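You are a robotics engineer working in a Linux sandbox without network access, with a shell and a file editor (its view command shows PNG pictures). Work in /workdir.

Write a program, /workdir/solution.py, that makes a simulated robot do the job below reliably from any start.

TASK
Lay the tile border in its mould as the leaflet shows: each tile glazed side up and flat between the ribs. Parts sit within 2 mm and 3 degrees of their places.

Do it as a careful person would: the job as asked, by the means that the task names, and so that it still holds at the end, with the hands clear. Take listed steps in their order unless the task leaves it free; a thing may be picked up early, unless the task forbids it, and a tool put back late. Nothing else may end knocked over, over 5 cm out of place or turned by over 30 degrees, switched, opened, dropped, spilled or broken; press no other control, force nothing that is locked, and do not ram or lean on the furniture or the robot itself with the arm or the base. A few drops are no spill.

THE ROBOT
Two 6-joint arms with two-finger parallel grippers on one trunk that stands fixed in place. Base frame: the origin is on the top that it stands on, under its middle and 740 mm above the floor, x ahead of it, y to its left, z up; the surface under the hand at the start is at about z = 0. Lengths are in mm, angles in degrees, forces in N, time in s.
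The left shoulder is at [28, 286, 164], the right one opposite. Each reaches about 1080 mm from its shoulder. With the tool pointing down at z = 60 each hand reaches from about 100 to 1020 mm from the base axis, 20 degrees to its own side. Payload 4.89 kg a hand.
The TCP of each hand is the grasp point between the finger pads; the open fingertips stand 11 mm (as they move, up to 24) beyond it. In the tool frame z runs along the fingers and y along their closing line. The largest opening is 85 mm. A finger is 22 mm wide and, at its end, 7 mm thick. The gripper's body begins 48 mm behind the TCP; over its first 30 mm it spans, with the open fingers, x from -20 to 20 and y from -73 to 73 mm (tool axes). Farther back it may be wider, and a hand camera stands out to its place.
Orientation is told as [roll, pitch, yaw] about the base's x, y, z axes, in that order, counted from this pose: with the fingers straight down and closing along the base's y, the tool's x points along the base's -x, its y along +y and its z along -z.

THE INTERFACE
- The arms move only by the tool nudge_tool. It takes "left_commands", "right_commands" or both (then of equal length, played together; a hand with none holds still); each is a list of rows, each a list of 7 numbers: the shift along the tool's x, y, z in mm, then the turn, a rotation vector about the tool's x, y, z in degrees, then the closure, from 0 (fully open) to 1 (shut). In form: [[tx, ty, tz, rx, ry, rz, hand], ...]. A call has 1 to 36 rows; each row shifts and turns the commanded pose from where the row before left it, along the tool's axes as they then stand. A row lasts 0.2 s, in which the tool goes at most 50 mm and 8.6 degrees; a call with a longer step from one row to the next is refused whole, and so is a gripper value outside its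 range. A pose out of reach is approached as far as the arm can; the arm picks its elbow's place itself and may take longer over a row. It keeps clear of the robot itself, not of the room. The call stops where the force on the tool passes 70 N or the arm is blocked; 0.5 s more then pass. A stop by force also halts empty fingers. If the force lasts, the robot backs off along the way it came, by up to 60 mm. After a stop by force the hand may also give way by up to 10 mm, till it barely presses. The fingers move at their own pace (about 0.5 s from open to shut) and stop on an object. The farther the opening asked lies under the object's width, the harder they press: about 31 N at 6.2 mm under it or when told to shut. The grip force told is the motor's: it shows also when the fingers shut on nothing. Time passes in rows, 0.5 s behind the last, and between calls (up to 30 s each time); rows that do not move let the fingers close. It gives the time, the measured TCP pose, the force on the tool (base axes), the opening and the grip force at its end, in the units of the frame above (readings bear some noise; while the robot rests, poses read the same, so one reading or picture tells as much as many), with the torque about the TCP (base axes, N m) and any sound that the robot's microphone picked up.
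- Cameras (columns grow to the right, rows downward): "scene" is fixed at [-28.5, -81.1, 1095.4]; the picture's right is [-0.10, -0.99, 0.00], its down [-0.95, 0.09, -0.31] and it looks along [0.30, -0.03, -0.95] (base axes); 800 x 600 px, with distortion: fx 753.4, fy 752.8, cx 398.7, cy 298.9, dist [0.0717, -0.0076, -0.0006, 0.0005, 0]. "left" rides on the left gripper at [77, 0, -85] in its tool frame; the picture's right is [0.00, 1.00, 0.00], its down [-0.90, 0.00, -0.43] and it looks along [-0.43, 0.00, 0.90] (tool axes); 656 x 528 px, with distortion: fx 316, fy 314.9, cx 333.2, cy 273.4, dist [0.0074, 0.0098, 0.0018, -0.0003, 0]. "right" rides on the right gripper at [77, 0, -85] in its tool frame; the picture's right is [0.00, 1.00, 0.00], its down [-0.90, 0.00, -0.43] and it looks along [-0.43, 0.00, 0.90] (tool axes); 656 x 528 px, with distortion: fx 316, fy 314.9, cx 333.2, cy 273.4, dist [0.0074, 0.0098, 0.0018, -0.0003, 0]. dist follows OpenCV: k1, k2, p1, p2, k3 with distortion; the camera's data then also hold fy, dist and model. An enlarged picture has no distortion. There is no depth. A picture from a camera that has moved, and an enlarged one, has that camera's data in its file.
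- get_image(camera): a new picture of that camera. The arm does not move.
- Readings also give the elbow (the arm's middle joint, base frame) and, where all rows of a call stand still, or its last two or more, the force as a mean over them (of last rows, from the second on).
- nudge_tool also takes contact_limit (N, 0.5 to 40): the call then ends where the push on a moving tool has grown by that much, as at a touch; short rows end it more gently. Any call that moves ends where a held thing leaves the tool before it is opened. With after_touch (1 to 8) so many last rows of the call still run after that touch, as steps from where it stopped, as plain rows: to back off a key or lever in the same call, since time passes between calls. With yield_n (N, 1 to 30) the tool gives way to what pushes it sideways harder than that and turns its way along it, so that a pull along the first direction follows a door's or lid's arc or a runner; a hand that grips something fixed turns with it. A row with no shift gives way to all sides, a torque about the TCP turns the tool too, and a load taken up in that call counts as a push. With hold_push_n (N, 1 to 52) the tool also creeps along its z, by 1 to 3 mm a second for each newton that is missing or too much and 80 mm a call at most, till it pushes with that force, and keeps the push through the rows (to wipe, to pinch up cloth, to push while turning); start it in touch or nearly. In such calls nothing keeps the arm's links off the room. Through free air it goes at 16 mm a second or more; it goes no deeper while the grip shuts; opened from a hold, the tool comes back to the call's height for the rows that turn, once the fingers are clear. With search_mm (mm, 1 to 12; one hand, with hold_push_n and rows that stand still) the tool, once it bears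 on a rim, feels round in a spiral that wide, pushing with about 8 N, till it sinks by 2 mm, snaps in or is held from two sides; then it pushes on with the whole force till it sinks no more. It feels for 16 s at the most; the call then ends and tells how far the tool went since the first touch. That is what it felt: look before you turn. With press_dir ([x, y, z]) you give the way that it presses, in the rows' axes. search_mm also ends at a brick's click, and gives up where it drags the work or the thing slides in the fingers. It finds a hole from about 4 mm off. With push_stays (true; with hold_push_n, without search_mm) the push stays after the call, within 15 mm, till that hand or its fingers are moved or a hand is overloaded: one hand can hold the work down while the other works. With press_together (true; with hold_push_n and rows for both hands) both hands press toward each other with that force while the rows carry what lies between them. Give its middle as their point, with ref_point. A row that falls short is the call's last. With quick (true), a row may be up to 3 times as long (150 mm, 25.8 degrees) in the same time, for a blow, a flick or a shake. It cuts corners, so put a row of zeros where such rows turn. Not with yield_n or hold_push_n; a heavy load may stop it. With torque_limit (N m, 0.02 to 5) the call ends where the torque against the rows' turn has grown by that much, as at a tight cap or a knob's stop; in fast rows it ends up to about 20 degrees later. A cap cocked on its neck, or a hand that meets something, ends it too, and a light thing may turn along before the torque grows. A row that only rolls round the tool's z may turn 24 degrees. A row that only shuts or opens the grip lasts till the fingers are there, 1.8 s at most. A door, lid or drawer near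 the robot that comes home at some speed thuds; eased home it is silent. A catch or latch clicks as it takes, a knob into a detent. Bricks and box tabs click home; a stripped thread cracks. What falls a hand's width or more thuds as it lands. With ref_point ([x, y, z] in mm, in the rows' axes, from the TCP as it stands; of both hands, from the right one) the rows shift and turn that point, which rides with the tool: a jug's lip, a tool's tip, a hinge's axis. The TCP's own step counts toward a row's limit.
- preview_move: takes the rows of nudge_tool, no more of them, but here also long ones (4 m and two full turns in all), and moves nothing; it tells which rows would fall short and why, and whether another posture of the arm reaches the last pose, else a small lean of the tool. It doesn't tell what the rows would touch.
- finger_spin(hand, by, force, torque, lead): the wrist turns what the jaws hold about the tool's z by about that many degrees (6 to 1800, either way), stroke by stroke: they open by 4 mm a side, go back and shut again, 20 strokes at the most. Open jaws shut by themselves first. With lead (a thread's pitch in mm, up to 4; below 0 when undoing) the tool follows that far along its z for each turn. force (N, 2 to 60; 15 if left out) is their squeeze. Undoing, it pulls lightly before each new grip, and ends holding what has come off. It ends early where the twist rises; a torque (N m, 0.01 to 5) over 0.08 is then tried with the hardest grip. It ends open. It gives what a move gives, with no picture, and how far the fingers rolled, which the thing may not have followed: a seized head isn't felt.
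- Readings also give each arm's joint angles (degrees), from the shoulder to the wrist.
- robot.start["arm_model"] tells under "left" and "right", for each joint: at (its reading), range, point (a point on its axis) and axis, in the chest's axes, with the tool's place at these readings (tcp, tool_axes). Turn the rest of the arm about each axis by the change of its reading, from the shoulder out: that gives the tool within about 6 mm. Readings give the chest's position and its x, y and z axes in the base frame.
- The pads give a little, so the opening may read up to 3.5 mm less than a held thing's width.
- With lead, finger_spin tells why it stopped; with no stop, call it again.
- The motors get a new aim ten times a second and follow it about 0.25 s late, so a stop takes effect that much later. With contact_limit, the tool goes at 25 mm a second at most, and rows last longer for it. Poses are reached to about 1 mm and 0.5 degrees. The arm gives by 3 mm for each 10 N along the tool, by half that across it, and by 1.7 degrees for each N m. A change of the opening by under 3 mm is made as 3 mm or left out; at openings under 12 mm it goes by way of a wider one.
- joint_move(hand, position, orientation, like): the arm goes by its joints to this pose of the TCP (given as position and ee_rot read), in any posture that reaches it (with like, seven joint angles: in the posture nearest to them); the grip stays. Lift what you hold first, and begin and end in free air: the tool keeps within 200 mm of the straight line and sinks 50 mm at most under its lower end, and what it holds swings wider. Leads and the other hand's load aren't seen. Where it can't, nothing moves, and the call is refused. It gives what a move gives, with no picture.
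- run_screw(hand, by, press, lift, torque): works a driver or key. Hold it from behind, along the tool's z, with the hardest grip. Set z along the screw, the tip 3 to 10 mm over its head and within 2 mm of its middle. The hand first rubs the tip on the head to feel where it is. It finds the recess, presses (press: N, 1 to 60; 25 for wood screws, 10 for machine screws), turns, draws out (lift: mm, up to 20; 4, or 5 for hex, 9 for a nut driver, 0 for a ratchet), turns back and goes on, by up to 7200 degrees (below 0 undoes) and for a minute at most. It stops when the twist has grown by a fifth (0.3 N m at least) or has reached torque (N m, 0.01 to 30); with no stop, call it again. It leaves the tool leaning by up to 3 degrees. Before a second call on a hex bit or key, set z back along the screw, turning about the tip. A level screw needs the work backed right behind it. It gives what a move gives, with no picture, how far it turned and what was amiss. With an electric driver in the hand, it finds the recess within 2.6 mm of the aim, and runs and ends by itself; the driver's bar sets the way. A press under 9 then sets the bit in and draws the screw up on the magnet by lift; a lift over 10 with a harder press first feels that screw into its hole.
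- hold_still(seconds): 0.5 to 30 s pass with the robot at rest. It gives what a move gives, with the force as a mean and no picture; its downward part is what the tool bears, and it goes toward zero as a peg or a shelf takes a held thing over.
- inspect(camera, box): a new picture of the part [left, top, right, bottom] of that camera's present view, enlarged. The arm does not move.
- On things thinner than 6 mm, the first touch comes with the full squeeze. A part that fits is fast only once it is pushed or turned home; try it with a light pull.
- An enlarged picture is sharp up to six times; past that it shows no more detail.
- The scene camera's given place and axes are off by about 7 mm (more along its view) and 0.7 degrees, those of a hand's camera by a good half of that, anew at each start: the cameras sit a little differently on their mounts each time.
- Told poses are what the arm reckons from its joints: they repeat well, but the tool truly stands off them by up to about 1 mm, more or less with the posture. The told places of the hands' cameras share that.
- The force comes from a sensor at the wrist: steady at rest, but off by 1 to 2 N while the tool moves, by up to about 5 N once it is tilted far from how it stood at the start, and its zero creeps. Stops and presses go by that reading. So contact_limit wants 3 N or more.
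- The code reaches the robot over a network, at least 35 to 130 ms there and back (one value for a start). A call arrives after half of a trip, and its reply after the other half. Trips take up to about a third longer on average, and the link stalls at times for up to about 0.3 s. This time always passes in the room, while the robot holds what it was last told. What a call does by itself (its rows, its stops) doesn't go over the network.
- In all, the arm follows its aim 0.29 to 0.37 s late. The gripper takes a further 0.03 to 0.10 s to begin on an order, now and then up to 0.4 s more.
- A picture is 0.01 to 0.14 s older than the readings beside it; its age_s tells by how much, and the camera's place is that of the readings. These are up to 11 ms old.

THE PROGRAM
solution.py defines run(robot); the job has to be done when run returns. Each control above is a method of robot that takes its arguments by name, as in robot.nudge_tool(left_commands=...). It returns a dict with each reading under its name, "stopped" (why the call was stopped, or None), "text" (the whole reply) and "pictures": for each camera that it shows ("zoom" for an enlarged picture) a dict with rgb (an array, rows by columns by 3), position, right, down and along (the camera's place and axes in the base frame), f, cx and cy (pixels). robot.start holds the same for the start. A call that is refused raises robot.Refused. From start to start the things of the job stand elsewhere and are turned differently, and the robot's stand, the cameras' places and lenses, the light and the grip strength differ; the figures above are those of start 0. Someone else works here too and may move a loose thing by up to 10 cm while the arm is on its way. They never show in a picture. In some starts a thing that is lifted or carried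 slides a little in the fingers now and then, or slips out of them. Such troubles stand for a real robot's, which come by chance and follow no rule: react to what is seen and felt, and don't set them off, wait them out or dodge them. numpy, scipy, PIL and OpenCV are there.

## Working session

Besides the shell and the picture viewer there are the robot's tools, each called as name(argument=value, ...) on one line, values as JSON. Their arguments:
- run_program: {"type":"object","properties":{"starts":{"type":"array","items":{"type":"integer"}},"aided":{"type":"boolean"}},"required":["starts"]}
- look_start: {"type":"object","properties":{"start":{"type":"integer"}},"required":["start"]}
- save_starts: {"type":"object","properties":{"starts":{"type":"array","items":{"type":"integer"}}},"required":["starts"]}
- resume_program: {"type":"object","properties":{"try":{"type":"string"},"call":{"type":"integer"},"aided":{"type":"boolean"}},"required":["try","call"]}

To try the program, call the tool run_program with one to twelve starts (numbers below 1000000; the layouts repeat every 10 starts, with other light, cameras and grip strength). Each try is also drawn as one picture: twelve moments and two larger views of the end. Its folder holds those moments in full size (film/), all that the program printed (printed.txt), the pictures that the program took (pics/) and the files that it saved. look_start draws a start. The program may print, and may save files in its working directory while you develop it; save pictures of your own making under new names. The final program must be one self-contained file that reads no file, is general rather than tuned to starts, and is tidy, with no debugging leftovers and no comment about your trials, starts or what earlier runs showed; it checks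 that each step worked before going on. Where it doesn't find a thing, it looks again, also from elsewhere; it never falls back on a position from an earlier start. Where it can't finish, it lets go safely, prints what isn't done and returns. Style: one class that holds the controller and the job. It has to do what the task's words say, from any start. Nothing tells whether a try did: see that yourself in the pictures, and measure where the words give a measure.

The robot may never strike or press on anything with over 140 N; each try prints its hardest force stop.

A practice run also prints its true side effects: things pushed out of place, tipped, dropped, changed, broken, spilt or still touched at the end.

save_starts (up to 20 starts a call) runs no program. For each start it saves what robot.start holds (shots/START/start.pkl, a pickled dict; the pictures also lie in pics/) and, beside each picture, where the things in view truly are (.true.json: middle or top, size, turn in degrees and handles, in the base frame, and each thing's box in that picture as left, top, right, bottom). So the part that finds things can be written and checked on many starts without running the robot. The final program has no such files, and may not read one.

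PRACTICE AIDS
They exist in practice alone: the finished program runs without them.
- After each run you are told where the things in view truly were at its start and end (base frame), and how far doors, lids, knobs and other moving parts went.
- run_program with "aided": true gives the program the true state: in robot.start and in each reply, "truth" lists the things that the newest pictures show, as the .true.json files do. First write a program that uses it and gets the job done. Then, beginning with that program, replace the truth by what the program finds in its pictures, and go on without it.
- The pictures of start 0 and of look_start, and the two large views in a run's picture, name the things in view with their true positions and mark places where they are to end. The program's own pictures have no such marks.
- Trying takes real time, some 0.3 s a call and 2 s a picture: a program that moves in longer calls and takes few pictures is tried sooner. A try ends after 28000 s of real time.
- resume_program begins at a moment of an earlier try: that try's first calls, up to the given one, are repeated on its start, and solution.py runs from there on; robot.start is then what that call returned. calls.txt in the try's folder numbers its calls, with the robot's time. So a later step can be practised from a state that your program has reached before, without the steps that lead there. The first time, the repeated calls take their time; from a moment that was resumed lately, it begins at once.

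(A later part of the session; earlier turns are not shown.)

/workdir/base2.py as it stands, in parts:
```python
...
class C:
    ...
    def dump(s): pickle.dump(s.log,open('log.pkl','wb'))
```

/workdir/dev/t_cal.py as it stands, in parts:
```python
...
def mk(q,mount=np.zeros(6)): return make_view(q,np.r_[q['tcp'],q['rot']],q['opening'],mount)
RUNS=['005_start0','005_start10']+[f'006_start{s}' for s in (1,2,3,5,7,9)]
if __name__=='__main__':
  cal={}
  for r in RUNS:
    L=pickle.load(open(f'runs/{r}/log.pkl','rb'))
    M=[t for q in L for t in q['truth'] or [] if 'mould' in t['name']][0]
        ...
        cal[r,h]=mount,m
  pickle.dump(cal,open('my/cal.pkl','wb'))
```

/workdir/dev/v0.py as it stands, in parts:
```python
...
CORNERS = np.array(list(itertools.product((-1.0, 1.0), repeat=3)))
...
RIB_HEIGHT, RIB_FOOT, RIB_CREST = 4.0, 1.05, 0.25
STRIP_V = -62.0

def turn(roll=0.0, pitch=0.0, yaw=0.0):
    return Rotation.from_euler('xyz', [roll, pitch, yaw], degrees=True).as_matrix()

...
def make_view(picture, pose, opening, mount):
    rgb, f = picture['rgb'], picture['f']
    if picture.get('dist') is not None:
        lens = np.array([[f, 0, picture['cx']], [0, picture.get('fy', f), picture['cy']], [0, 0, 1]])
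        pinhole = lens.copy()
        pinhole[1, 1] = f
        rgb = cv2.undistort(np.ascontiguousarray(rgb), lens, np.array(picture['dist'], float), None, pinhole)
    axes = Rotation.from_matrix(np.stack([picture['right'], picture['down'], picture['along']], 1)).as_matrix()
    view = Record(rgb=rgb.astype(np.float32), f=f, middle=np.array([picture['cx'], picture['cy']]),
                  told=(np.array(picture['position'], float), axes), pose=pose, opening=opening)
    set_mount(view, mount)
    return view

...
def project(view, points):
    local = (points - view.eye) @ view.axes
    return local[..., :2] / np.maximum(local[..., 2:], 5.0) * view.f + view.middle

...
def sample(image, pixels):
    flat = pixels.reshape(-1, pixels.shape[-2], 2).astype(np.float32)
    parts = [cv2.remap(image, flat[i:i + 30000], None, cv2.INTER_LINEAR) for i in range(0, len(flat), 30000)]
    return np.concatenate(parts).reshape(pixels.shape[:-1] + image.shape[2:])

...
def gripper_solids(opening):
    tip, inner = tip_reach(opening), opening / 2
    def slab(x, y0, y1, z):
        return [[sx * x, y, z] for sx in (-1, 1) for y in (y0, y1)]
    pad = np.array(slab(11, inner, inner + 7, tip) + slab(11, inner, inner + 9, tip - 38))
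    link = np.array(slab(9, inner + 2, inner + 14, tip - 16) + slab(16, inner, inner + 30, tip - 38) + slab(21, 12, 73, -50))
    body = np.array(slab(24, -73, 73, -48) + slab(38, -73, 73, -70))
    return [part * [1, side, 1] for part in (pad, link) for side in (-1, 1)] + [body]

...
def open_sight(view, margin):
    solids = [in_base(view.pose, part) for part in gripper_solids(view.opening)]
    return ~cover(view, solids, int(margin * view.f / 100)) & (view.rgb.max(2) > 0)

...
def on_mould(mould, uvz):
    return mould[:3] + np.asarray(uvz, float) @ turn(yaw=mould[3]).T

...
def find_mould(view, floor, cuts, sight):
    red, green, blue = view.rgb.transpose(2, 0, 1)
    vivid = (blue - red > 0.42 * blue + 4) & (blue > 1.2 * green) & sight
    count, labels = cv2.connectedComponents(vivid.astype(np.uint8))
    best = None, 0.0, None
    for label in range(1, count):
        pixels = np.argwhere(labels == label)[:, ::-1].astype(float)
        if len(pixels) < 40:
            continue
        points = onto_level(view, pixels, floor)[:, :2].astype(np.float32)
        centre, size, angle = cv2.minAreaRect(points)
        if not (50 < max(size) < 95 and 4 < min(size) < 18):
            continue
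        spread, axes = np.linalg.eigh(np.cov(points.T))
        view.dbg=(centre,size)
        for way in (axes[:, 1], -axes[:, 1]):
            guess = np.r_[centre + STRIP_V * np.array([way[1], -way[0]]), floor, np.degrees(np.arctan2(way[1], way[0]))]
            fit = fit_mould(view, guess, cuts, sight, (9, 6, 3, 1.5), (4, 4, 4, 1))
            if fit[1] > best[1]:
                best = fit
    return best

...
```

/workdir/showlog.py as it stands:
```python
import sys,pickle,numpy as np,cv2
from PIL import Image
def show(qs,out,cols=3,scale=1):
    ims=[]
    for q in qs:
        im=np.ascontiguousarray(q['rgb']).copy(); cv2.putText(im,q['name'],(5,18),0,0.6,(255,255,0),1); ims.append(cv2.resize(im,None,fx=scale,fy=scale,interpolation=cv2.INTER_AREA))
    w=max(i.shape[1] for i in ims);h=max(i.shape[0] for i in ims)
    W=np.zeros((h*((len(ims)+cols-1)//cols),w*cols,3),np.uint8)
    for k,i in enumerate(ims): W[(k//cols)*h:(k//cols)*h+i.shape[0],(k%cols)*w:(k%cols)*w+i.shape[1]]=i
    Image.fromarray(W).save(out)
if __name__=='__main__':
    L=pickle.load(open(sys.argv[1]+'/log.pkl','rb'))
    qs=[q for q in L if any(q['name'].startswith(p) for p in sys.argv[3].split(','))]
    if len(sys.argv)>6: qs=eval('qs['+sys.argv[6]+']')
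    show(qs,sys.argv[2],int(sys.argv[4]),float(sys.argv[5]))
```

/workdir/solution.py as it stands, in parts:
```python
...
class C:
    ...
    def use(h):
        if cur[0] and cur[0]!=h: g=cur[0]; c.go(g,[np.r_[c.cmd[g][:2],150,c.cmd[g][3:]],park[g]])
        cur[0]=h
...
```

View /workdir/my/a.png

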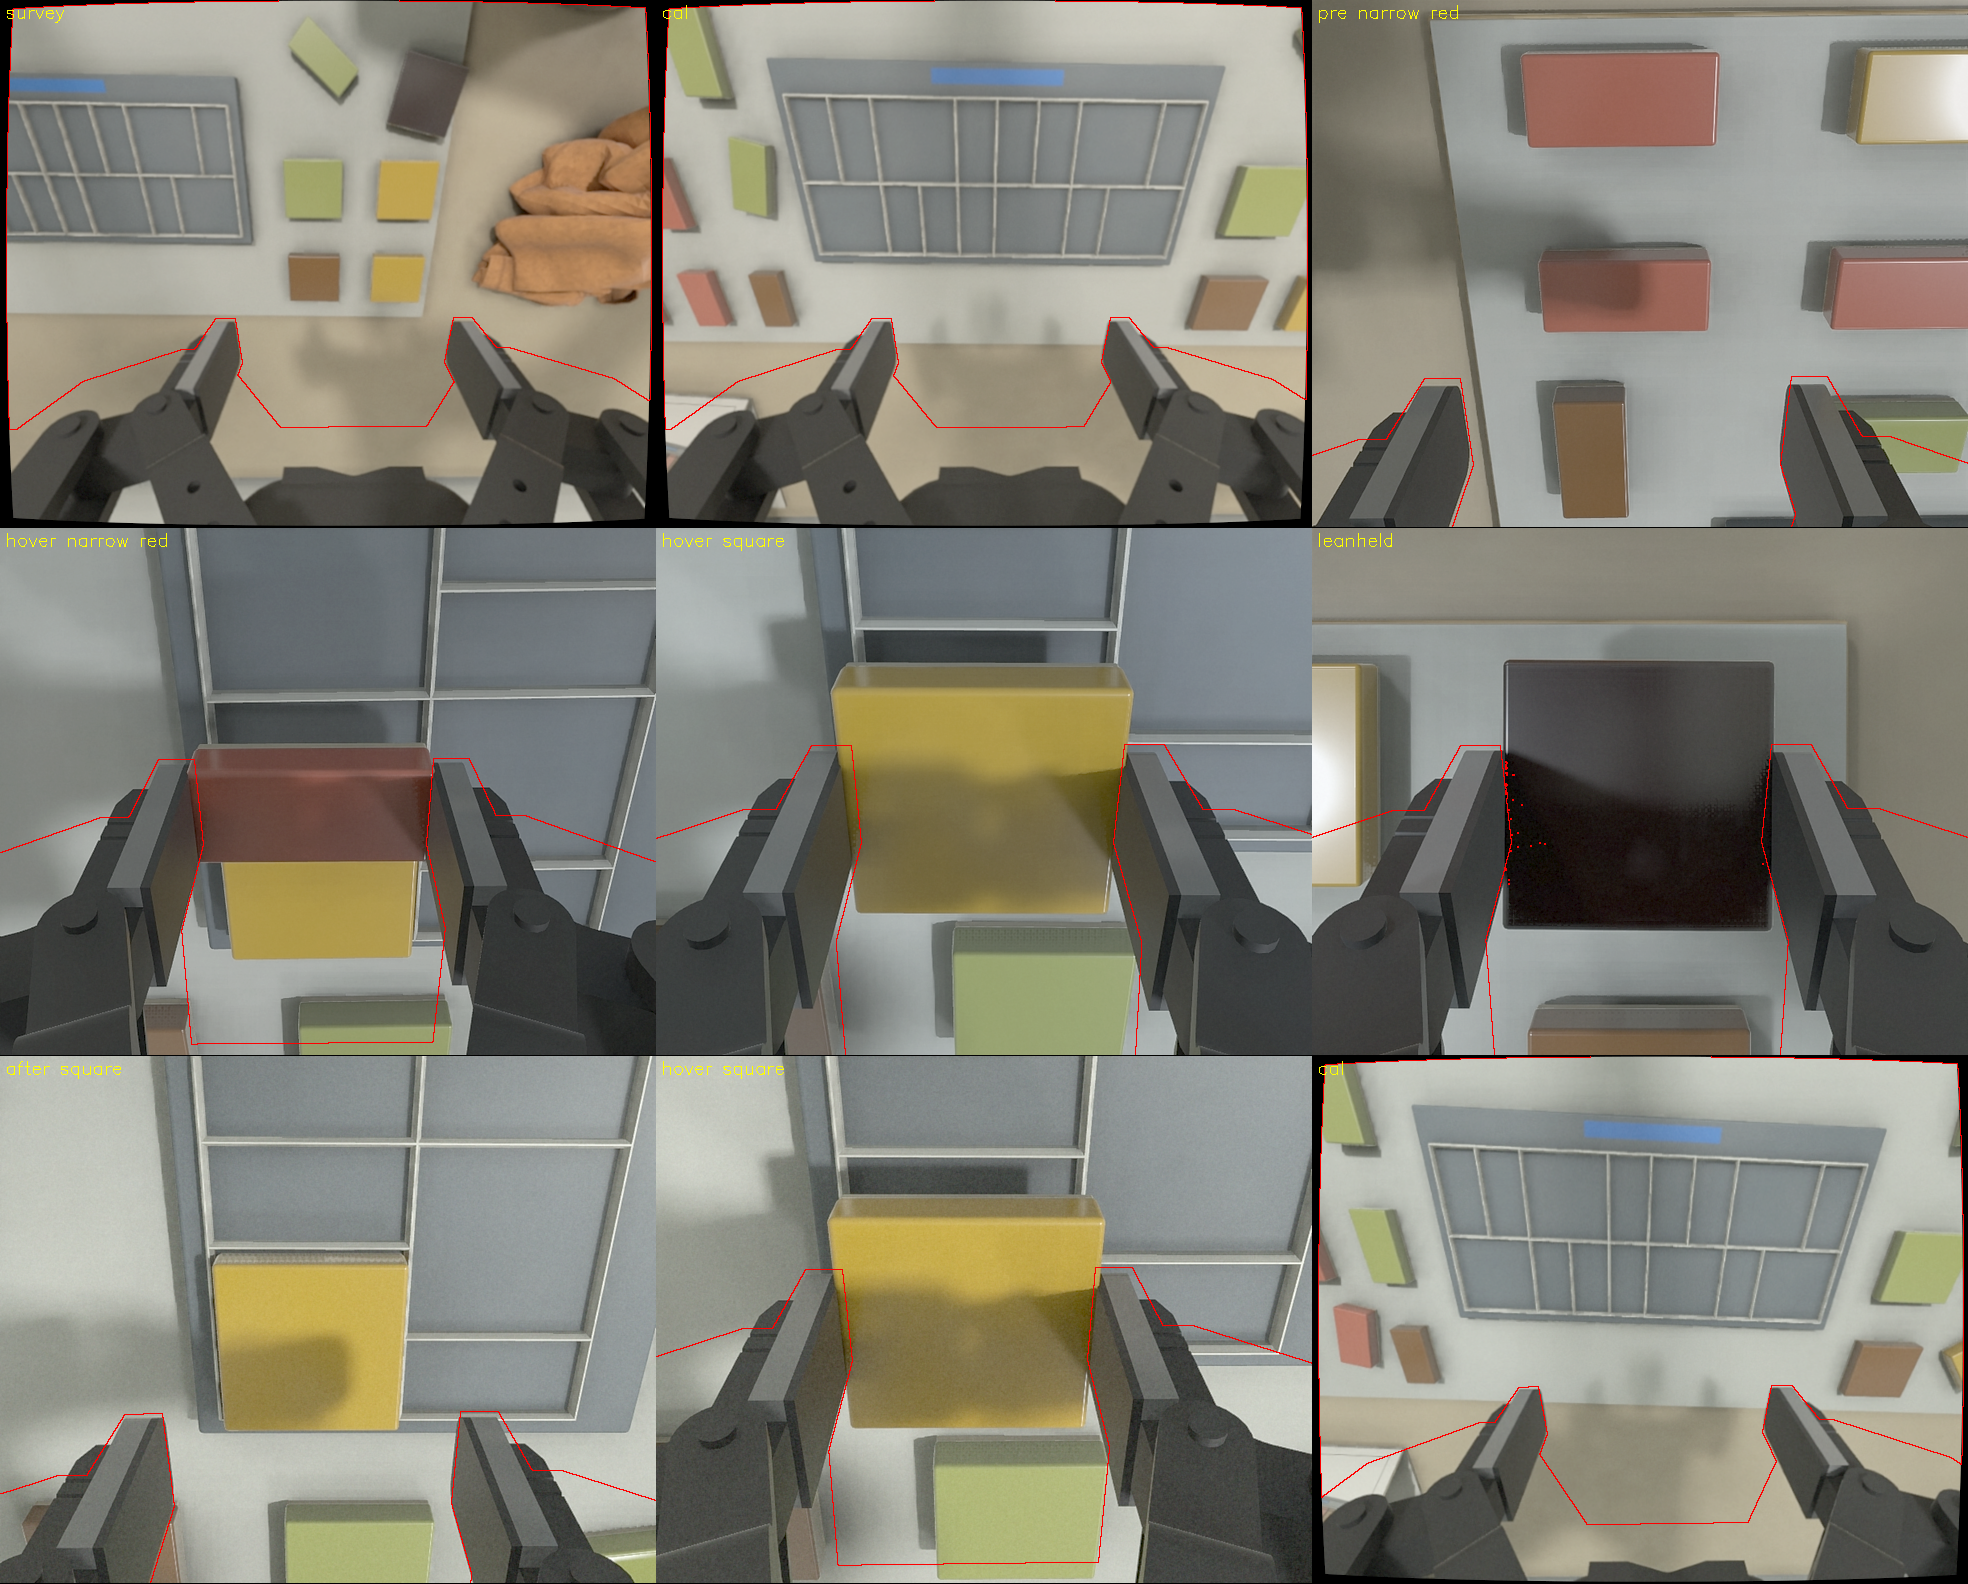

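```bash
cd /workdir && python3 - <<'E'
s=open('dev/v0.py').read()
s=s.replace("slab(9, inner + 2, inner + 14, tip - 16) + slab(16, inner, inner + 30, tip - 38) + slab(21, 12, 73, -50)","slab(8, inner + 4, inner + 13, tip - 9) + slab(16, inner + 6, inner + 30, tip - 38) + slab(21, 24, 73, -56)")
s=s.replace("body = np.array(slab(24, -73, 73, -48) + slab(38, -73, 73, -70))","body = np.array(slab(21, -73, 73, -54) + slab(38, -73, 73, -70))")
s=s.replace("STRIP_V = -62.0","STRIP_V = -63.4").replace("50 < max(size) < 95","60 < max(size) < 100")
s=s.replace(" & (view.rgb.max(2) > 0)"," & view.frame")
s=s.replace("""    if picture.get('dist') is not None:""","""    frame = np.full(rgb.shape[:2], 255, np.uint8)
    if picture.get('dist') is not None:""")
s=s.replace("""        rgb = cv2.undistort(np.ascontiguousarray(rgb), lens, np.array(picture['dist'], float), None, pinhole)
""","""        rgb, frame = (cv2.undistort(np.ascontiguousarray(image), lens, np.array(picture['dist'], float), None, pinhole)
                      for image in (rgb, frame))
    frame = cv2.erode(frame, np.ones((5, 5), np.uint8), borderValue=0) == 255
""").replace("pose=pose, opening=opening)","pose=pose, opening=opening, frame=frame)")
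open('dev/v0.py','w').write(s)
E
cat > dev/t3.py <<'E'
import sys; sys.path.insert(0,'dev'); sys.path.insert(0,'.')
from t_cal import *
import matplotlib; matplotlib.use('Agg'); import matplotlib.pyplot as plt
cal=pickle.load(open('my/cal.pkl','rb'))
D={}; gains={}
for r in RUNS:
    L=pickle.load(open(f'runs/{r}/log.pkl','rb'))
    for h in ('right','left'):
        mount,m=cal[r,h]
        fl=[];mat=[]
        for q in [q for q in L if q['hand']==h and q['name']=='cal']:
            v=mk(q,mount)
            P=np.array([[(k-4.5)*26,s*vv,0] for k in range(1,9) for s in (1,-1) for vv in (16,26,36)])
            fl.append(np.median(sample(v.rgb,project(v,on_mould(m,P))[None])[0],0))
            P=np.array([[u,s,-10] for u in range(-100,100,10) for s in (-85,80)])
            mat.append(np.median(sample(v.rgb,project(v,on_mould(m,P))[None])[0],0))
        fl=np.mean(fl,0); mat=np.mean(mat,0); print(r,h,fl,mat,fl/mat,fl/fl[1])
        g=gains[r,h]=np.array([0.86,1,1.14])/(fl/fl[1])
        for q in [q for q in L if q['hand']==h and q['truth'] and not q['name'].startswith('leaf')]:
            v=mk(q,mount); S=open_sight(v,2); img=cv2.blur(v.rgb,(3,3))*g; white=np.percentile(img.max(2)[S],80)
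            for t in q['truth']:
                if 'tile' not in t['name'] or t['tilt']>3: continue
                if q['name'].startswith('hover') and t['centre'][2]<35: continue
                P=np.random.uniform(-.33,.33,(12,3))*t['size']; P[:,2]=6; px=project(v,t['centre']+P@turn(yaw=t['yaw']).T)
                ok=sample(S.astype(np.float32),px[None])[0]>.99
                D.setdefault(t['name'].split()[1],[]).append(sample(img,px[None])[0][ok]/white)
            for nm,P in (('table',[[x,y,0] for x in (410,425) for y in range(-100,300,40)]),('mat',on_mould(m,[[u,s,-10] for u in range(-100,100,20) for s in (-85,80)]))):
                px=project(v,np.array(P,float)); ok=sample(S.astype(np.float32),px[None])[0]>.99
                if not q['name'].startswith('hover'): D.setdefault(nm,[]).append(sample(img,px[None])[0][ok]/white)
pickle.dump(gains,open('my/gains.pkl','wb'))
fig,ax=plt.subplots(1,2,figsize=(18,8))
for n,c in dict(mat='c',table='m',yellow='gold',green='g',red='r',brown='saddlebrown',black='k').items():
    X=np.concatenate(D[n]).astype(np.float32); hsv=cv2.cvtColor(X[None],cv2.COLOR_RGB2HSV)[0]; hue=(hsv[:,0]+90)%360-90
    ax[0].plot(hue,hsv[:,1],'.',c=c,ms=1); ax[1].plot(hsv[:,2],hsv[:,1],'.',c=c,ms=1)
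    print(n,np.percentile(hue,[2,50,98]),np.percentile(hsv[:,1],[2,10,50,90,98]),np.percentile(hsv[:,2],[2,10,50,90,98]))
ax[0].set_xlim(-60,130); ax[0].grid(); ax[1].grid(); plt.tight_layout(); plt.savefig('my/a.png',dpi=80)
E
python3 dev/t3.py
```

```text
Traceback (most recent call last):
  File "/workdir/dev/t3.py", line 3, in <module>
    import matplotlib; matplotlib.use('Agg'); import matplotlib.pyplot as plt
    ^^^^^^^^^^^^^^^^^
ModuleNotFoundError: No module named 'matplotlib'
```

View /workdir/my/a.png

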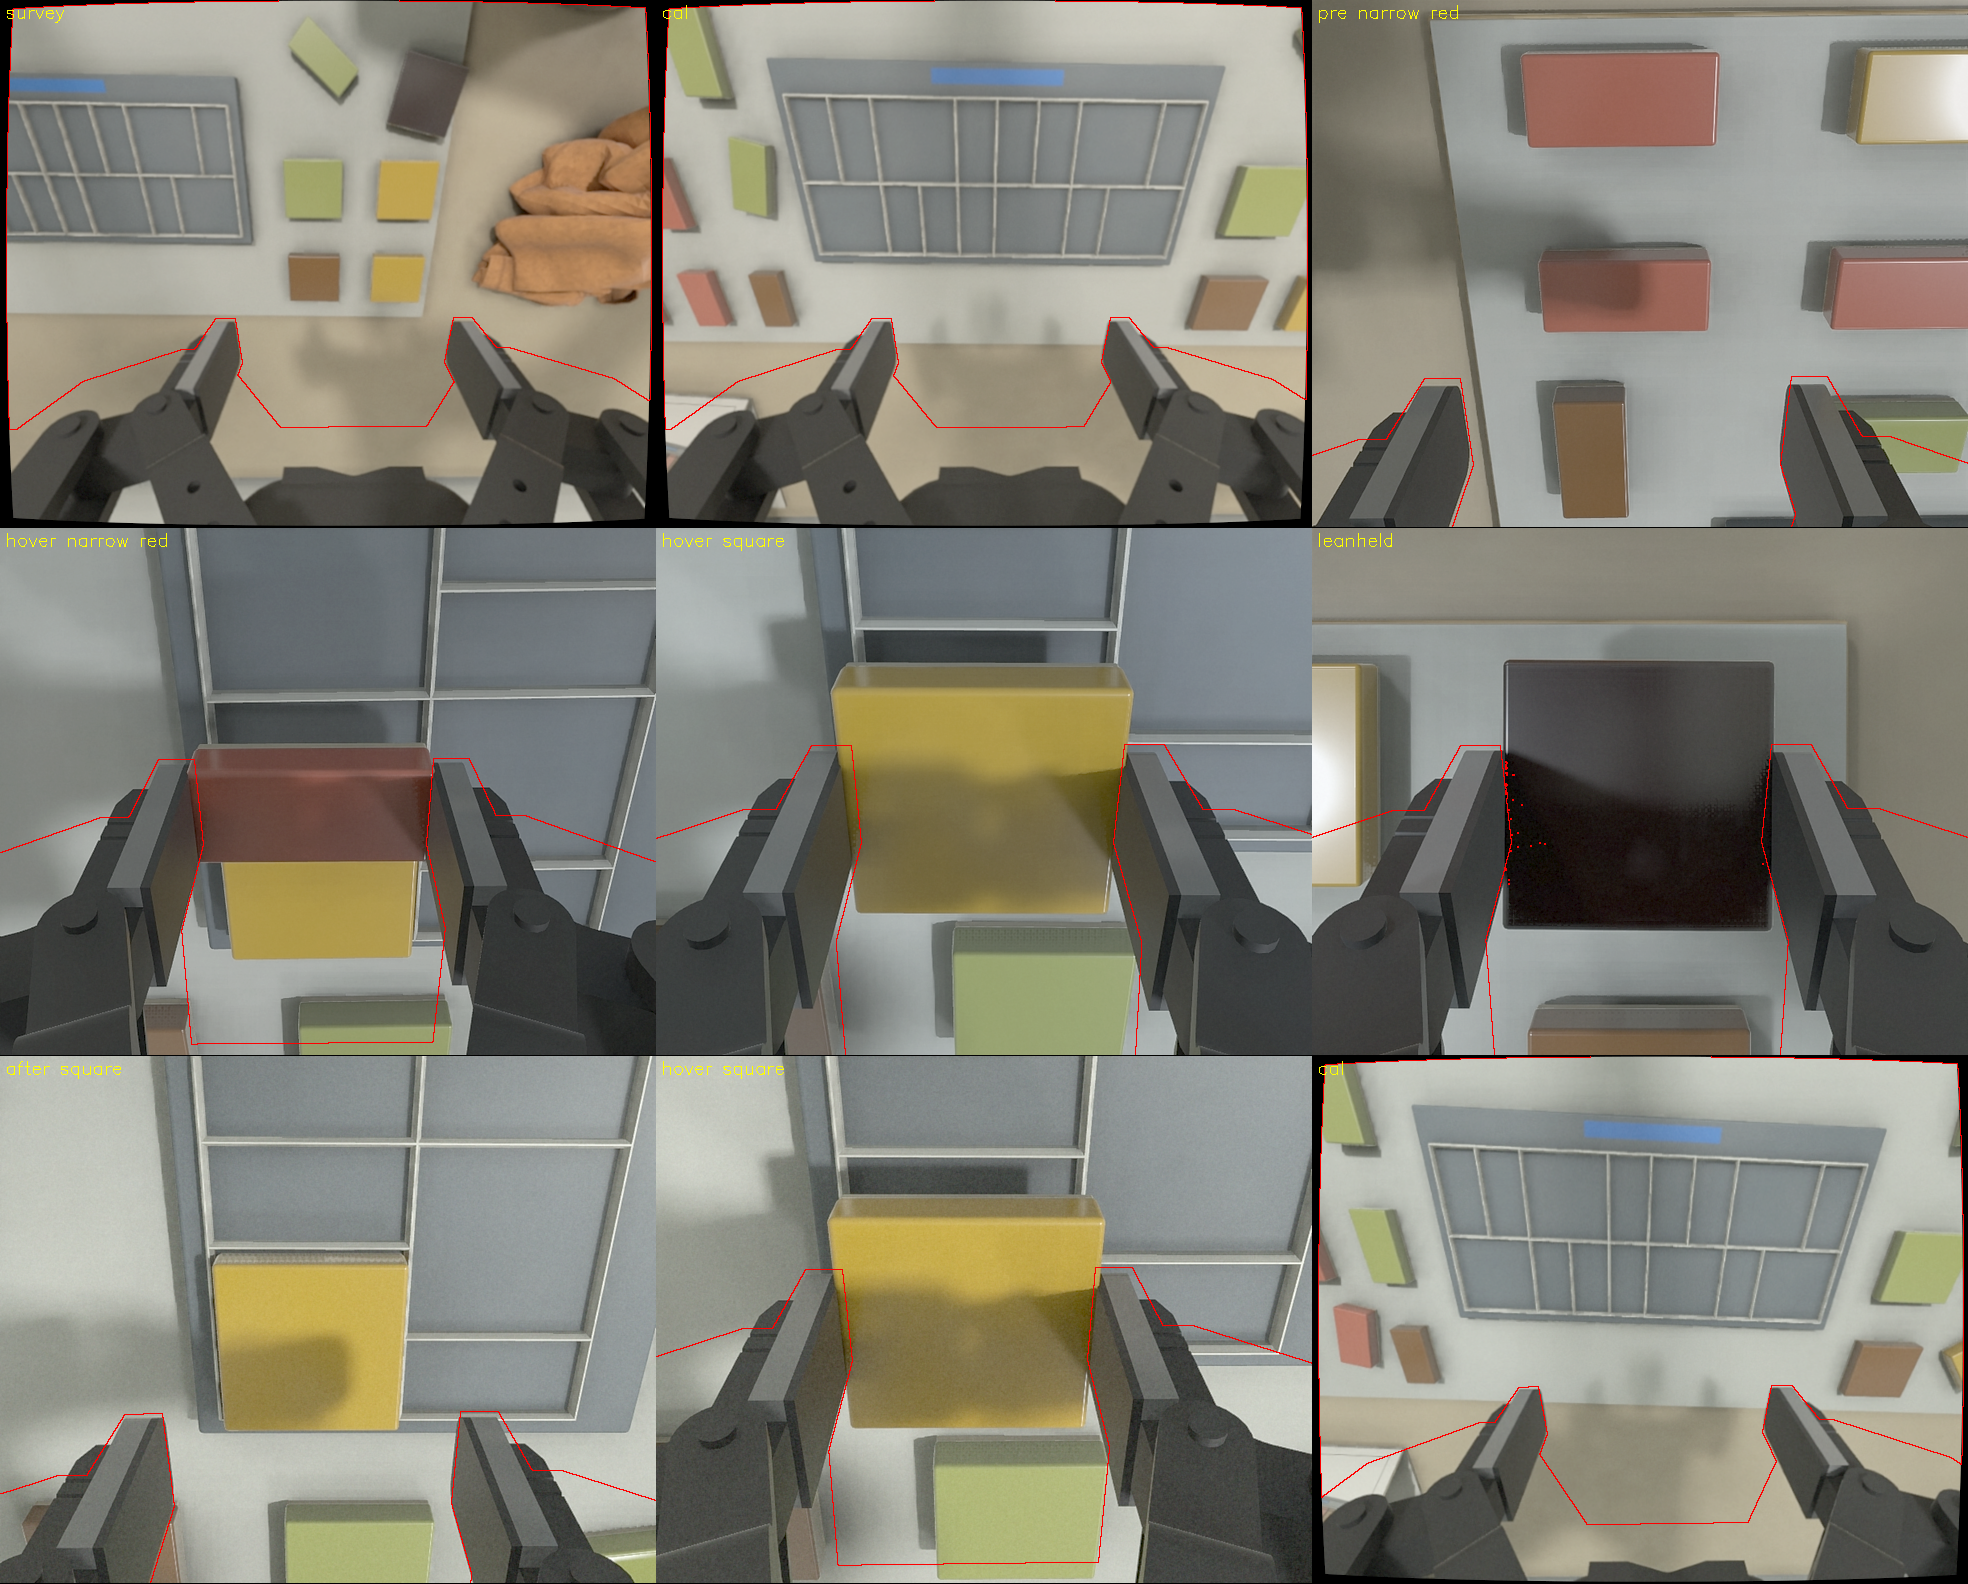

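```bash
cd /workdir && python3 - <<'E'
s=open('dev/t3.py').read()
s=s.replace("import matplotlib; matplotlib.use('Agg'); import matplotlib.pyplot as plt\n","")
s=s[:s.index("fig,ax")]+'''
W=np.full((500,1400,3),255,np.uint8)
for k in range(11): W[k*49]=220; W[:,800+k*50]=220
for k in range(20): W[:,k*40]=220 if k!=6 else 120
for n,c in dict(mat=(255,255,0),table=(255,0,255),yellow=(0,200,230),green=(0,160,0),red=(0,0,255),brown=(20,70,140),black=(0,0,0)).items():
    X=np.concatenate(D[n]).astype(np.float32); hsv=cv2.cvtColor(X[None],cv2.COLOR_RGB2HSV)[0]; hue=(hsv[:,0]+90)%360-90
    y=(490-490*hsv[:,1]).astype(int).clip(0,499); W[y,((hue+60)*4).astype(int).clip(0,780)]=c; W[y,(800+500*hsv[:,2]).astype(int).clip(0,1399)]=c
    print(n,np.percentile(hue,[2,50,98]),np.percentile(hsv[:,1],[2,10,50,90,98]),np.percentile(hsv[:,2],[2,10,50,90,98]))
cv2.imwrite('my/b.png',W)
'''
open('dev/t3.py','w').write(s)
E
python3 dev/t3.py
```

```text
005_start0 right [86.21 91.66 90.59] [159.76 159.47 143.52] [0.54 0.57 0.63] [0.94 1.   0.99]
005_start0 left [78.7  83.19 81.69] [142.97 141.31 126.77] [0.55 0.59 0.64] [0.95 1.   0.98]
005_start10 right [73.64 86.54 93.64] [141.16 154.19 151.38] [0.52 0.56 0.62] [0.85 1.   1.08]
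005_start10 left [ 92.83 104.9  111.66] [168.13 177.16 171.78] [0.55 0.59 0.65] [0.88 1.   1.06]
006_start1 right [61.16 68.5  72.73] [117.27 123.07 118.54] [0.52 0.56 0.61] [0.89 1.   1.06]
006_start1 left [68.01 78.04 84.9 ] [125.68 135.42 133.65] [0.54 0.58 0.64] [0.87 1.   1.09]
006_start2 right [69.66 78.87 81.31] [129.37 136.75 128.06] [0.54 0.58 0.63] [0.88 1.   1.03]
006_start2 left [70.49 78.96 81.  ] [134.   139.86 130.98] [0.53 0.56 0.62] [0.89 1.   1.03]
006_start3 right [75.23 83.17 83.68] [142.49 147.34 135.5 ] [0.53 0.56 0.62] [0.9  1.   1.01]
006_start3 left [76.26 83.52 83.59] [138.27 142.49 130.85] [0.55 0.59 0.64] [0.91 1.   1.  ]
006_start5 right [79.45 88.45 93.06] [148.23 154.5  147.6 ] [0.54 0.57 0.63] [0.9  1.   1.05]
006_start5 left [ 83.21  96.95 107.93] [153.22 165.97 167.8 ] [0.54 0.58 0.64] [0.86 1.   1.11]
006_start7 right [68.02 76.7  79.49] [129.31 136.66 129.08] [0.53 0.56 0.62] [0.89 1.   1.04]
006_start7 left [71.65 79.01 81.96] [130.25 135.55 127.96] [0.55 0.58 0.64] [0.91 1.   1.04]
006_start9 right [76.69 83.93 86.4 ] [142.23 146.47 137.31] [0.54 0.57 0.63] [0.91 1.   1.03]
006_start9 left [80.42 90.82 95.48] [151.02 160.08 153.47] [0.53 0.57 0.62] [0.89 1.   1.05]
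mat [180.95 199.34 205.53] [0.09 0.1  0.11 0.13 0.13] [0.64 0.76 0.98 1.1  1.2 ]
table [ 46.98  54.41 195.68] [0.05 0.1  0.13 0.14 0.15] [0.48 0.55 0.71 0.9  1.  ]
yellow [43.61 46.09 47.94] [0.15 0.5  0.69 0.74 0.78] [0.35 0.53 0.88 1.02 1.29]
green [75.5  77.73 87.8 ] [0.24 0.34 0.42 0.45 0.47] [0.37 0.51 0.8  0.9  1.  ]
red [ 3.23  8.65 12.48] [0.29 0.43 0.55 0.58 0.61] [0.37 0.47 0.81 0.94 1.04]
brown [24.51 29.49 32.02] [0.25 0.37 0.53 0.61 0.65] [0.26 0.35 0.53 0.61 0.66]
black [-77.03  16.06 259.37] [0.03 0.05 0.1  0.26 0.45] [0.08 0.14 0.24 0.42 0.67]
```

```bash
cd /workdir && cat >> dev/v0.py <<'E'

# ---- tiles
SQUARE, NARROW = (49.0, 49.0, 12.0), (23.0, 49.0, 12.0)
HUES = {'red': (7, 10), 'brown': (28, 8), 'yellow': (46, 9), 'green': (78, 20)}
GLAZES = list(HUES) + ['black']
FLOOR_TINT = np.array([0.88, 1.0, 1.12])
EDGES = [(axis, signs) for axis in range(3) for signs in itertools.product((-1.0, 1.0), repeat=2)]
EDGE_SIDES = np.array([np.insert(signs, axis, 0.0) for axis, signs in EDGES])
EDGE_WAYS = np.eye(3)[[axis for axis, _ in EDGES]]

def ramp(value, zero, one):
    return np.clip((value - zero) / (one - zero), 0, 1)

def glaze_maps(rgb, white):
    hue, vivid, value = cv2.split(cv2.cvtColor((rgb / white).astype(np.float32), cv2.COLOR_RGB2HSV))
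    maps = {name: ramp(abs((hue - middle + 180) % 360 - 180), span + 3, span - 3) * ramp(vivid * value / (value + 0.04), 0.19, 0.31)
            for name, (middle, span) in HUES.items()}
    bluish = ramp((rgb[..., 2] - rgb[..., 0]) / (rgb[..., 2] + 5), 0.05, 0.18)
    maps['black'] = ramp(value + 0.2 * bluish, 0.5, 0.32) * ramp(vivid * value, 0.13, 0.07)
    return maps

def develop(view, gains):
    view.sight = open_sight(view, 0.5)
    view.rgb = view.rgb * gains.astype(np.float32)
    view.white = np.percentile(view.rgb.max(2)[view.sight], 85)
    view.glaze = glaze_maps(cv2.GaussianBlur(view.rgb, (0, 0), 0.8), view.white)
    red, green, blue = np.log(view.rgb + 0.12 * view.white).transpose(2, 0, 1)
    view.tones = np.dstack([(red + green + blue) / 3, 2 * (red - green), 2 * (green - blue)]).astype(np.float32)
    return view

def corners(tile):
    return tile.centre + (CORNERS * tile.size / 2) @ tile.axes.T

def evidence(view, colour, near, blur):
    """Edge and colour images of a view, smoothed by blur mm at the distance of a point."""
    scale = view.f / max((near - view.eye) @ view.axes[:, 2], 40.0)
    sigma = max(blur * scale, 0.7)
    tones = cv2.GaussianBlur(view.tones, (0, 0), sigma)
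    slopes = [cv2.Sobel(tones, -1, dx, 1 - dx, ksize=1, scale=1.25 * np.hypot(sigma, 0.8)) for dx in (1, 0)]
    sight = cv2.erode(view.sight.astype(np.float32), np.ones((2 * int(sigma / 2) + 1,) * 2))
    return Record(view=view, scale=scale, sigma=sigma, across=np.dstack([slopes[0] * sight[..., None], sight]),
                  down=np.dstack([slopes[1] * sight[..., None], sight]), colour=cv2.GaussianBlur(colour, (0, 0), sigma / 2))

def box_score(seen, centres, axes, size):
    """How well each of many box poses matches one view: (edge match, colour match), each up to 1."""
    view, half = seen.view, np.array(size) / 2 - 0.25
    eye = np.einsum('nji,nj->ni', axes, view.eye - centres)
    facing = (EDGE_SIDES * eye[:, None] - abs(EDGE_SIDES) * half) / np.linalg.norm(eye, axis=1)[:, None, None]
    fronts = (facing > 0).sum(2)
    breadth = np.where(facing > 0, facing, 1).min(2)
    weight = np.where(fronts == 1, 1.0, 0.6 * (fronts == 2) * ramp(breadth, 0, 0.15))
    ends = EDGE_SIDES[:, None] * half + EDGE_WAYS[:, None] * half * np.array([-0.85, 0.85])[:, None]
    ends = project(view, centres[:, None] + ends.reshape(-1, 3) @ axes.transpose(0, 2, 1)).reshape(-1, 12, 2, 2).astype(np.float32)
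    run = ends[:, :, 1] - ends[:, :, 0]
    length = np.linalg.norm(run, axis=2) + 1e-6
    normal = run[..., ::-1] * np.float32([1, -1]) / length[..., None]
    normal *= np.sign(((ends[:, :, 0] - project(view, centres)[:, None]) * normal).sum(2))[..., None]
    shown = weight > 0
    points = ends[shown][:, :1] + run[shown][:, None] * np.linspace(0, 1, 8, dtype=np.float32)[:, None]
    normal = normal[shown][:, None]
    across, down = sample(seen.across, points), sample(seen.down, points)
    slope = (across[..., :3] * normal[..., :1] + down[..., :3] * normal[..., 1:]).reshape(-1, 2, 4, 3).mean(2)
    strength = np.sqrt((slope ** 2).sum(2))
    visible = across[..., 3].mean(1)
    edge, rim = np.zeros((2,) + weight.shape)
    edge[shown] = (strength / (strength + 0.3)).mean(1) + 0.3 * (1 - visible)
    rim[shown] = sample(seen.colour, points + normal * (1.5 * seen.scale + seen.sigma)).mean(1)
    weight = weight * length
    outline = weight * (fronts == 1)
    top = np.array([[x, y, 1] for x in (-0.8, -0.3, 0.3, 0.8) for y in (-0.85, -0.3, 0.3, 0.85)]) * half
    top = top * np.stack([np.ones(len(eye)), np.ones(len(eye)), np.sign(eye[:, 2])], 1)[:, None]
    inside = sample(seen.colour, project(view, centres[:, None] + top @ axes.transpose(0, 2, 1))).mean(1)
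    return (edge * weight).sum(1) / weight.sum(1), inside - (rim * outline).sum(1) / outline.sum(1)

def fit_box(views, colours, guess, spread, count=600, blurs=(2.5, 1.2, 0.6, 0.3)):
    """The pose near guess that matches the views best; spread gives how far it may shift (mm) and turn (degrees)."""
    rng = np.random.default_rng(0)
    spread = np.array(spread, float)
    def poses(x):
        turns = Rotation.from_rotvec(x[:, 3:] * [1, 1, 0], degrees=True) * Rotation.from_rotvec(x[:, 3:] * [0, 0, 1], degrees=True)
        return guess.centre + x[:, :3], turns.as_matrix() @ guess.axes
    def scores(x):
        return np.mean([box_score(seen, *poses(x), guess.size) for seen in layers], 0)
    kept = np.vstack([np.zeros(6), rng.uniform(-1, 1, (count, 6)) * spread])
    width = 12
    for blur in blurs:
        layers = [evidence(view, colour, guess.centre, blur) for view, colour in zip(views, colours)]
        value = [1, 0.6] @ scores(kept)
        order = []
        for index in np.argsort(-value):
            if len(order) < width and all(abs((kept[index] - kept[k]) / [1, 1, 1, 3, 3, 3]).max() > blur for k in order):
                order.append(index)
        kept = kept[order]
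        for step in (1.2, 0.8, 0.5, 0.25):
            shake = rng.normal(size=(len(kept), 40, 6)) * blur * step * np.array([1, 1, 1, 2.5, 2.5, 2]) * (spread > 0)
            shake *= rng.random(shake.shape) < 0.7
            shake[:, 0] = 0
            brood = np.clip(kept[:, None] + shake, -spread, spread)
            value = ([1, 0.6] @ scores(brood.reshape(-1, 6))).reshape(len(kept), -1)
            kept = brood[np.arange(len(kept)), value.argmax(1)]
        width = max(width // 2, 2)
    best = kept[[value.max(1).argmax()]]
    edge, colour = scores(best)[:, 0]
    centre, axes = poses(best)
    return Record(centre=centre[0], axes=axes[0], size=guess.size, glaze=guess.glaze, edge=edge, colour=colour, score=edge + 0.6 * colour)
E
sed -i 's/np.array(\[0.86,1,1.14\])/FLOOR_TINT/' dev/t3.py && python3 dev/t3.py | tail -7 && cat > dev/t4.py <<'E'
import sys; sys.path.insert(0,'dev'); sys.path.insert(0,'.')
from t_cal import *
import showlog
cal=pickle.load(open('my/cal.pkl','rb')); gains=pickle.load(open('my/gains.pkl','rb'))
def dv(r,q): return develop(mk(q,cal[r,q['hand']][0]),gains[r,q['hand']])
def draw(v,tiles,name='',crop=None):
    im=np.ascontiguousarray((255*(v.rgb/255).clip(0,1)**0.7).astype(np.uint8))
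    for t in tiles:
        P=project(v,corners(t))
        for i in range(8):
            for b in (1,2,4):
                if i<i^b and (i|i^b)&1: cv2.line(im,tuple((P[i]*8).astype(int)),tuple((P[i^b]*8).astype(int)),(0,255,255) if i&1 else (255,0,255),1,cv2.LINE_AA,3)
    if crop: 
        c=project(v,tiles[0].centre); im=cv2.getRectSubPix(im,(crop,crop),(float(c[0]),float(c[1])))
    return dict(rgb=im,name=name)
def yawof(t): return np.degrees(np.arctan2(t.axes[1,0],t.axes[0,0]))
if __name__=='__main__':
  out=[];E=[]
  for r in RUNS[1:]:
    L=pickle.load(open(f'runs/{r}/log.pkl','rb'))
    for q in L:
        if not q['name'].startswith(sys.argv[1]+' '): continue
        name=q['name'].split(' ',1)[1]
        T=sorted([t for t in q['truth'] if t['name']==name],key=lambda t:np.linalg.norm(np.subtract(t['centre'],q['tcp'])[:2]))
        if not T: continue
        t=T[0]; v=dv(r,q); gl=name.split()[1]; t0=time.time()
        g=Record(centre=np.array(t['centre'])+[2,-2,0],axes=turn(yaw=t['yaw']+3),size=np.array(t['size']),glaze=gl)
        f=fit_box([v],[v.glaze[gl]],g,(8,8,0,0,0,10),300)
        m=cal[r,q['hand']][1]; loc=(f.centre-m[:3])@turn(yaw=m[3]); cell=(loc[:2]+6.5)%13-6.5
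        e=np.r_[(f.centre-t['centre'])@turn(yaw=q['rot'][2]),yawof(f)-t['yaw']]; e[3]=(e[3]+90)%180-90; E.append(np.r_[e,f.edge,f.colour,cell])
        if abs(e[:2]).max()>1.3 or abs(e[3])>1.3 or f.edge<0.42 or f.colour<0.6: print(r,q['hand'],name,e,round(f.edge,2),round(f.colour,2),round(time.time()-t0,2)); out.append(draw(v,[f],r[4:]+name[:10],300))
  E=np.array(E); print(len(E),E.mean(0),E.std(0),E.min(0),E.max(0),sep='\n')
  if out: showlog.show(out[:18],'my/a.png',6,1)
E
python3 dev/t4.py pre; python3 dev/t4.py after
```

```text
mat [165.64 195.19 204.55] [0.06 0.07 0.08 0.09 0.1 ] [0.65 0.75 0.97 1.09 1.19]
table [ 41.79  47.3  188.68] [0.04 0.08 0.16 0.17 0.19] [0.49 0.56 0.73 0.92 1.01]
yellow [41.25 44.66 46.39] [0.22 0.53 0.7  0.75 0.79] [0.36 0.55 0.91 1.05 1.23]
green [72.43 74.5  82.49] [0.24 0.35 0.43 0.46 0.48] [0.37 0.52 0.81 0.91 1.01]
red [ 4.23  8.97 12.66] [0.32 0.46 0.57 0.6  0.63] [0.38 0.48 0.84 0.97 1.07]
brown [24.25 28.71 31.11] [0.28 0.39 0.54 0.63 0.66] [0.28 0.36 0.55 0.63 0.68]
black [-75.46  14.11 259.84] [0.02 0.04 0.11 0.3  0.5 ] [0.08 0.13 0.24 0.43 0.62]
005_start10 right narrow red tile [-1.31  0.77  0.    0.3 ] 0.55 1.0 0.11
006_start1 left square yellow tile [-0.79 -1.38  0.    0.12] 0.62 1.0 0.12
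006_start1 right narrow red tile [-0.66 -0.24  0.    1.81] 0.58 1.0 0.12
006_start1 right narrow red tile [-1.49  0.06  0.    0.6 ] 0.6 1.0 0.11
006_start1 right narrow red tile [-1.34 -0.5   0.    0.08] 0.61 1.0 0.12
006_start1 right narrow yellow tile [-1.36 -0.53  0.    1.54] 0.6 1.0 0.12
006_start1 right narrow yellow tile [-0.77 -0.35  0.    1.63] 0.63 1.0 0.12
006_start2 right narrow yellow tile [0.87 0.57 0.   1.49] 0.59 1.0 0.11
006_start3 right narrow yellow tile [-0.19 -0.06  0.    1.38] 0.61 1.0 0.12
006_start5 right narrow red tile [-0.08 -0.01  0.    1.77] 0.59 1.0 0.11
006_start5 right narrow red tile [ 0.05 -0.26  0.    1.68] 0.57 1.0 0.11
006_start5 right narrow yellow tile [-0.02 -0.15  0.    1.46] 0.62 1.0 0.1
006_start7 right narrow red tile [-1.47  1.33  0.   -0.33] 0.61 1.0 0.11
006_start7 right narrow brown tile [-1.41  1.31  0.   -0.03] 0.57 1.0 0.12
006_start7 right narrow red tile [-1.36  0.43  0.    0.14] 0.56 1.0 0.13
006_start9 left square yellow tile [-1.35  0.2   0.    0.07] 0.66 1.0 0.1
006_start9 right narrow red tile [-1.81  0.52  0.    0.3 ] 0.57 1.0 0.1
006_start9 left square green tile [-1.55 -0.32  0.   -0.21] 0.6 1.0 0.1
006_start9 right narrow brown tile [-1.95  0.74  0.    0.35] 0.55 1.0 0.11
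006_start9 right narrow red tile [-1.91  0.39  0.    0.16] 0.54 1.0 0.11
006_start9 right narrow green tile [-1.73  0.69  0.    0.58] 0.54 1.0 0.11
006_start9 right narrow red tile [-1.69  0.53  0.    0.62] 0.58 1.0 0.12
006_start9 right narrow black tile [-2.57  0.57  0.   -0.48] 0.54 0.8 0.11
006_start9 right narrow green tile [-2.11  0.67  0.    0.71] 0.54 1.0 0.11
006_start9 right narrow red tile [-1.89 -0.07  0.    0.31] 0.6 1.0 0.11
006_start9 right narrow yellow tile [-2.03  0.56  0.    0.53] 0.63 1.0 0.11
105
[-0.66  0.07  0.    0.19  0.58  0.98  0.79  0.81]
[0.68 0.57 0.   0.63 0.04 0.05 2.94 3.58]
[-2.57 -1.38  0.   -0.94  0.42  0.77 -6.3  -6.2 ]
[0.87 1.33 0.   1.81 0.66 1.   6.49 6.21]
005_start10 right narrow green tile [-1.31  0.95  0.   -0.05] 0.67 1.0 0.12
006_start1 left square green tile [-1.32 -0.79  0.   -0.28] 0.66 1.0 0.12
006_start1 left square black tile [-1.64 -2.56  0.   -0.18] 0.65 0.83 0.17
006_start1 left square yellow tile [-1.38 -0.92  0.   -0.02] 0.75 0.99 0.13
006_start2 right narrow brown tile [ 1.49  1.02  0.   -0.16] 0.61 1.0 0.1
006_start2 right narrow red tile [1.55 0.71 0.   0.15] 0.6 0.93 0.11
006_start2 left square black tile [ 1.34 -2.23  0.    0.64] 0.57 0.74 0.1
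006_start2 right narrow red tile [ 1.44  0.17  0.   -1.29] 0.65 0.87 0.11
006_start3 left square black tile [-0.98 -2.46  0.   -0.42] 0.66 0.79 0.12
006_start3 left square yellow tile [ 3.04 -0.52  0.   -0.37] 0.63 1.0 0.11
006_start7 right narrow red tile [-0.3   1.44  0.   -0.27] 0.7 1.0 0.12
006_start7 right narrow red tile [-0.03  1.39  0.   -0.23] 0.65 0.98 0.1
006_start7 right narrow green tile [-1.26  1.55  0.   -0.21] 0.69 1.0 0.11
006_start9 left square yellow tile [-2.4   0.26  0.    0.05] 0.64 1.0 0.12
006_start9 right narrow brown tile [-1.8   0.43  0.    0.48] 0.66 1.0 0.12
006_start9 right narrow red tile [-1.53  0.47  0.   -0.82] 0.67 0.92 0.13
006_start9 left narrow green tile [-1.36  0.78  0.   -0.27] 0.58 1.0 0.13
006_start9 right narrow green tile [-1.52  1.08  0.    0.34] 0.65 0.79 0.11
006_start9 left square yellow tile [ 2.67  0.27  0.   -0.29] 0.63 1.0 0.11
006_start9 right narrow red tile [-1.76  0.24  0.   -0.88] 0.68 1.0 0.13
006_start9 right narrow yellow tile [-1.87  0.31  0.    1.12] 0.68 1.0 0.11
99
[-0.24  0.04  0.   -0.19  0.65  0.97  0.73  0.26]
[0.95 0.76 0.   0.46 0.06 0.06 0.58 0.6 ]
[-2.4  -2.56  0.   -1.29  0.49  0.67 -2.28 -0.91]
[3.04 1.55 0.   1.12 0.78 1.   2.48 2.39]
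```

```bash
cd /workdir && cat > dev/t5.py <<'E'
import sys; sys.path.insert(0,'dev'); sys.path.insert(0,'.')
from t4 import *
out=[]
for r,pre,name,k in (('006_start9','pre','narrow black tile',0),('006_start9','pre','narrow yellow tile',0),('006_start5','pre','narrow red tile',0),('006_start7','pre','narrow brown tile',0),('006_start1','after','square black tile',0),('006_start3','after','square yellow tile',0),('006_start9','after','square yellow tile',1),('006_start2','after','square black tile',0)):
    L=pickle.load(open(f'runs/{r}/log.pkl','rb'))
    q=[q for q in L if q['name']==pre+' '+name][k]
    t=sorted([t for t in q['truth'] if t['name']==name],key=lambda t:np.linalg.norm(np.subtract(t['centre'],q['tcp'])[:2]))[0]
    v=dv(r,q); gl=name.split()[1]
    g=Record(centre=np.array(t['centre'])+[2,-2,0],axes=turn(yaw=t['yaw']+3),size=np.array(t['size']),glaze=gl)
    f=fit_box([v],[v.glaze[gl]],g,(8,8,0,0,0,10),300)
    out.append(draw(v,[f],r[4:]+name[:10],250))
showlog.show(out,'my/a.png',4,1.6)
E
python3 dev/t5.py
```

```text
(no output)
```

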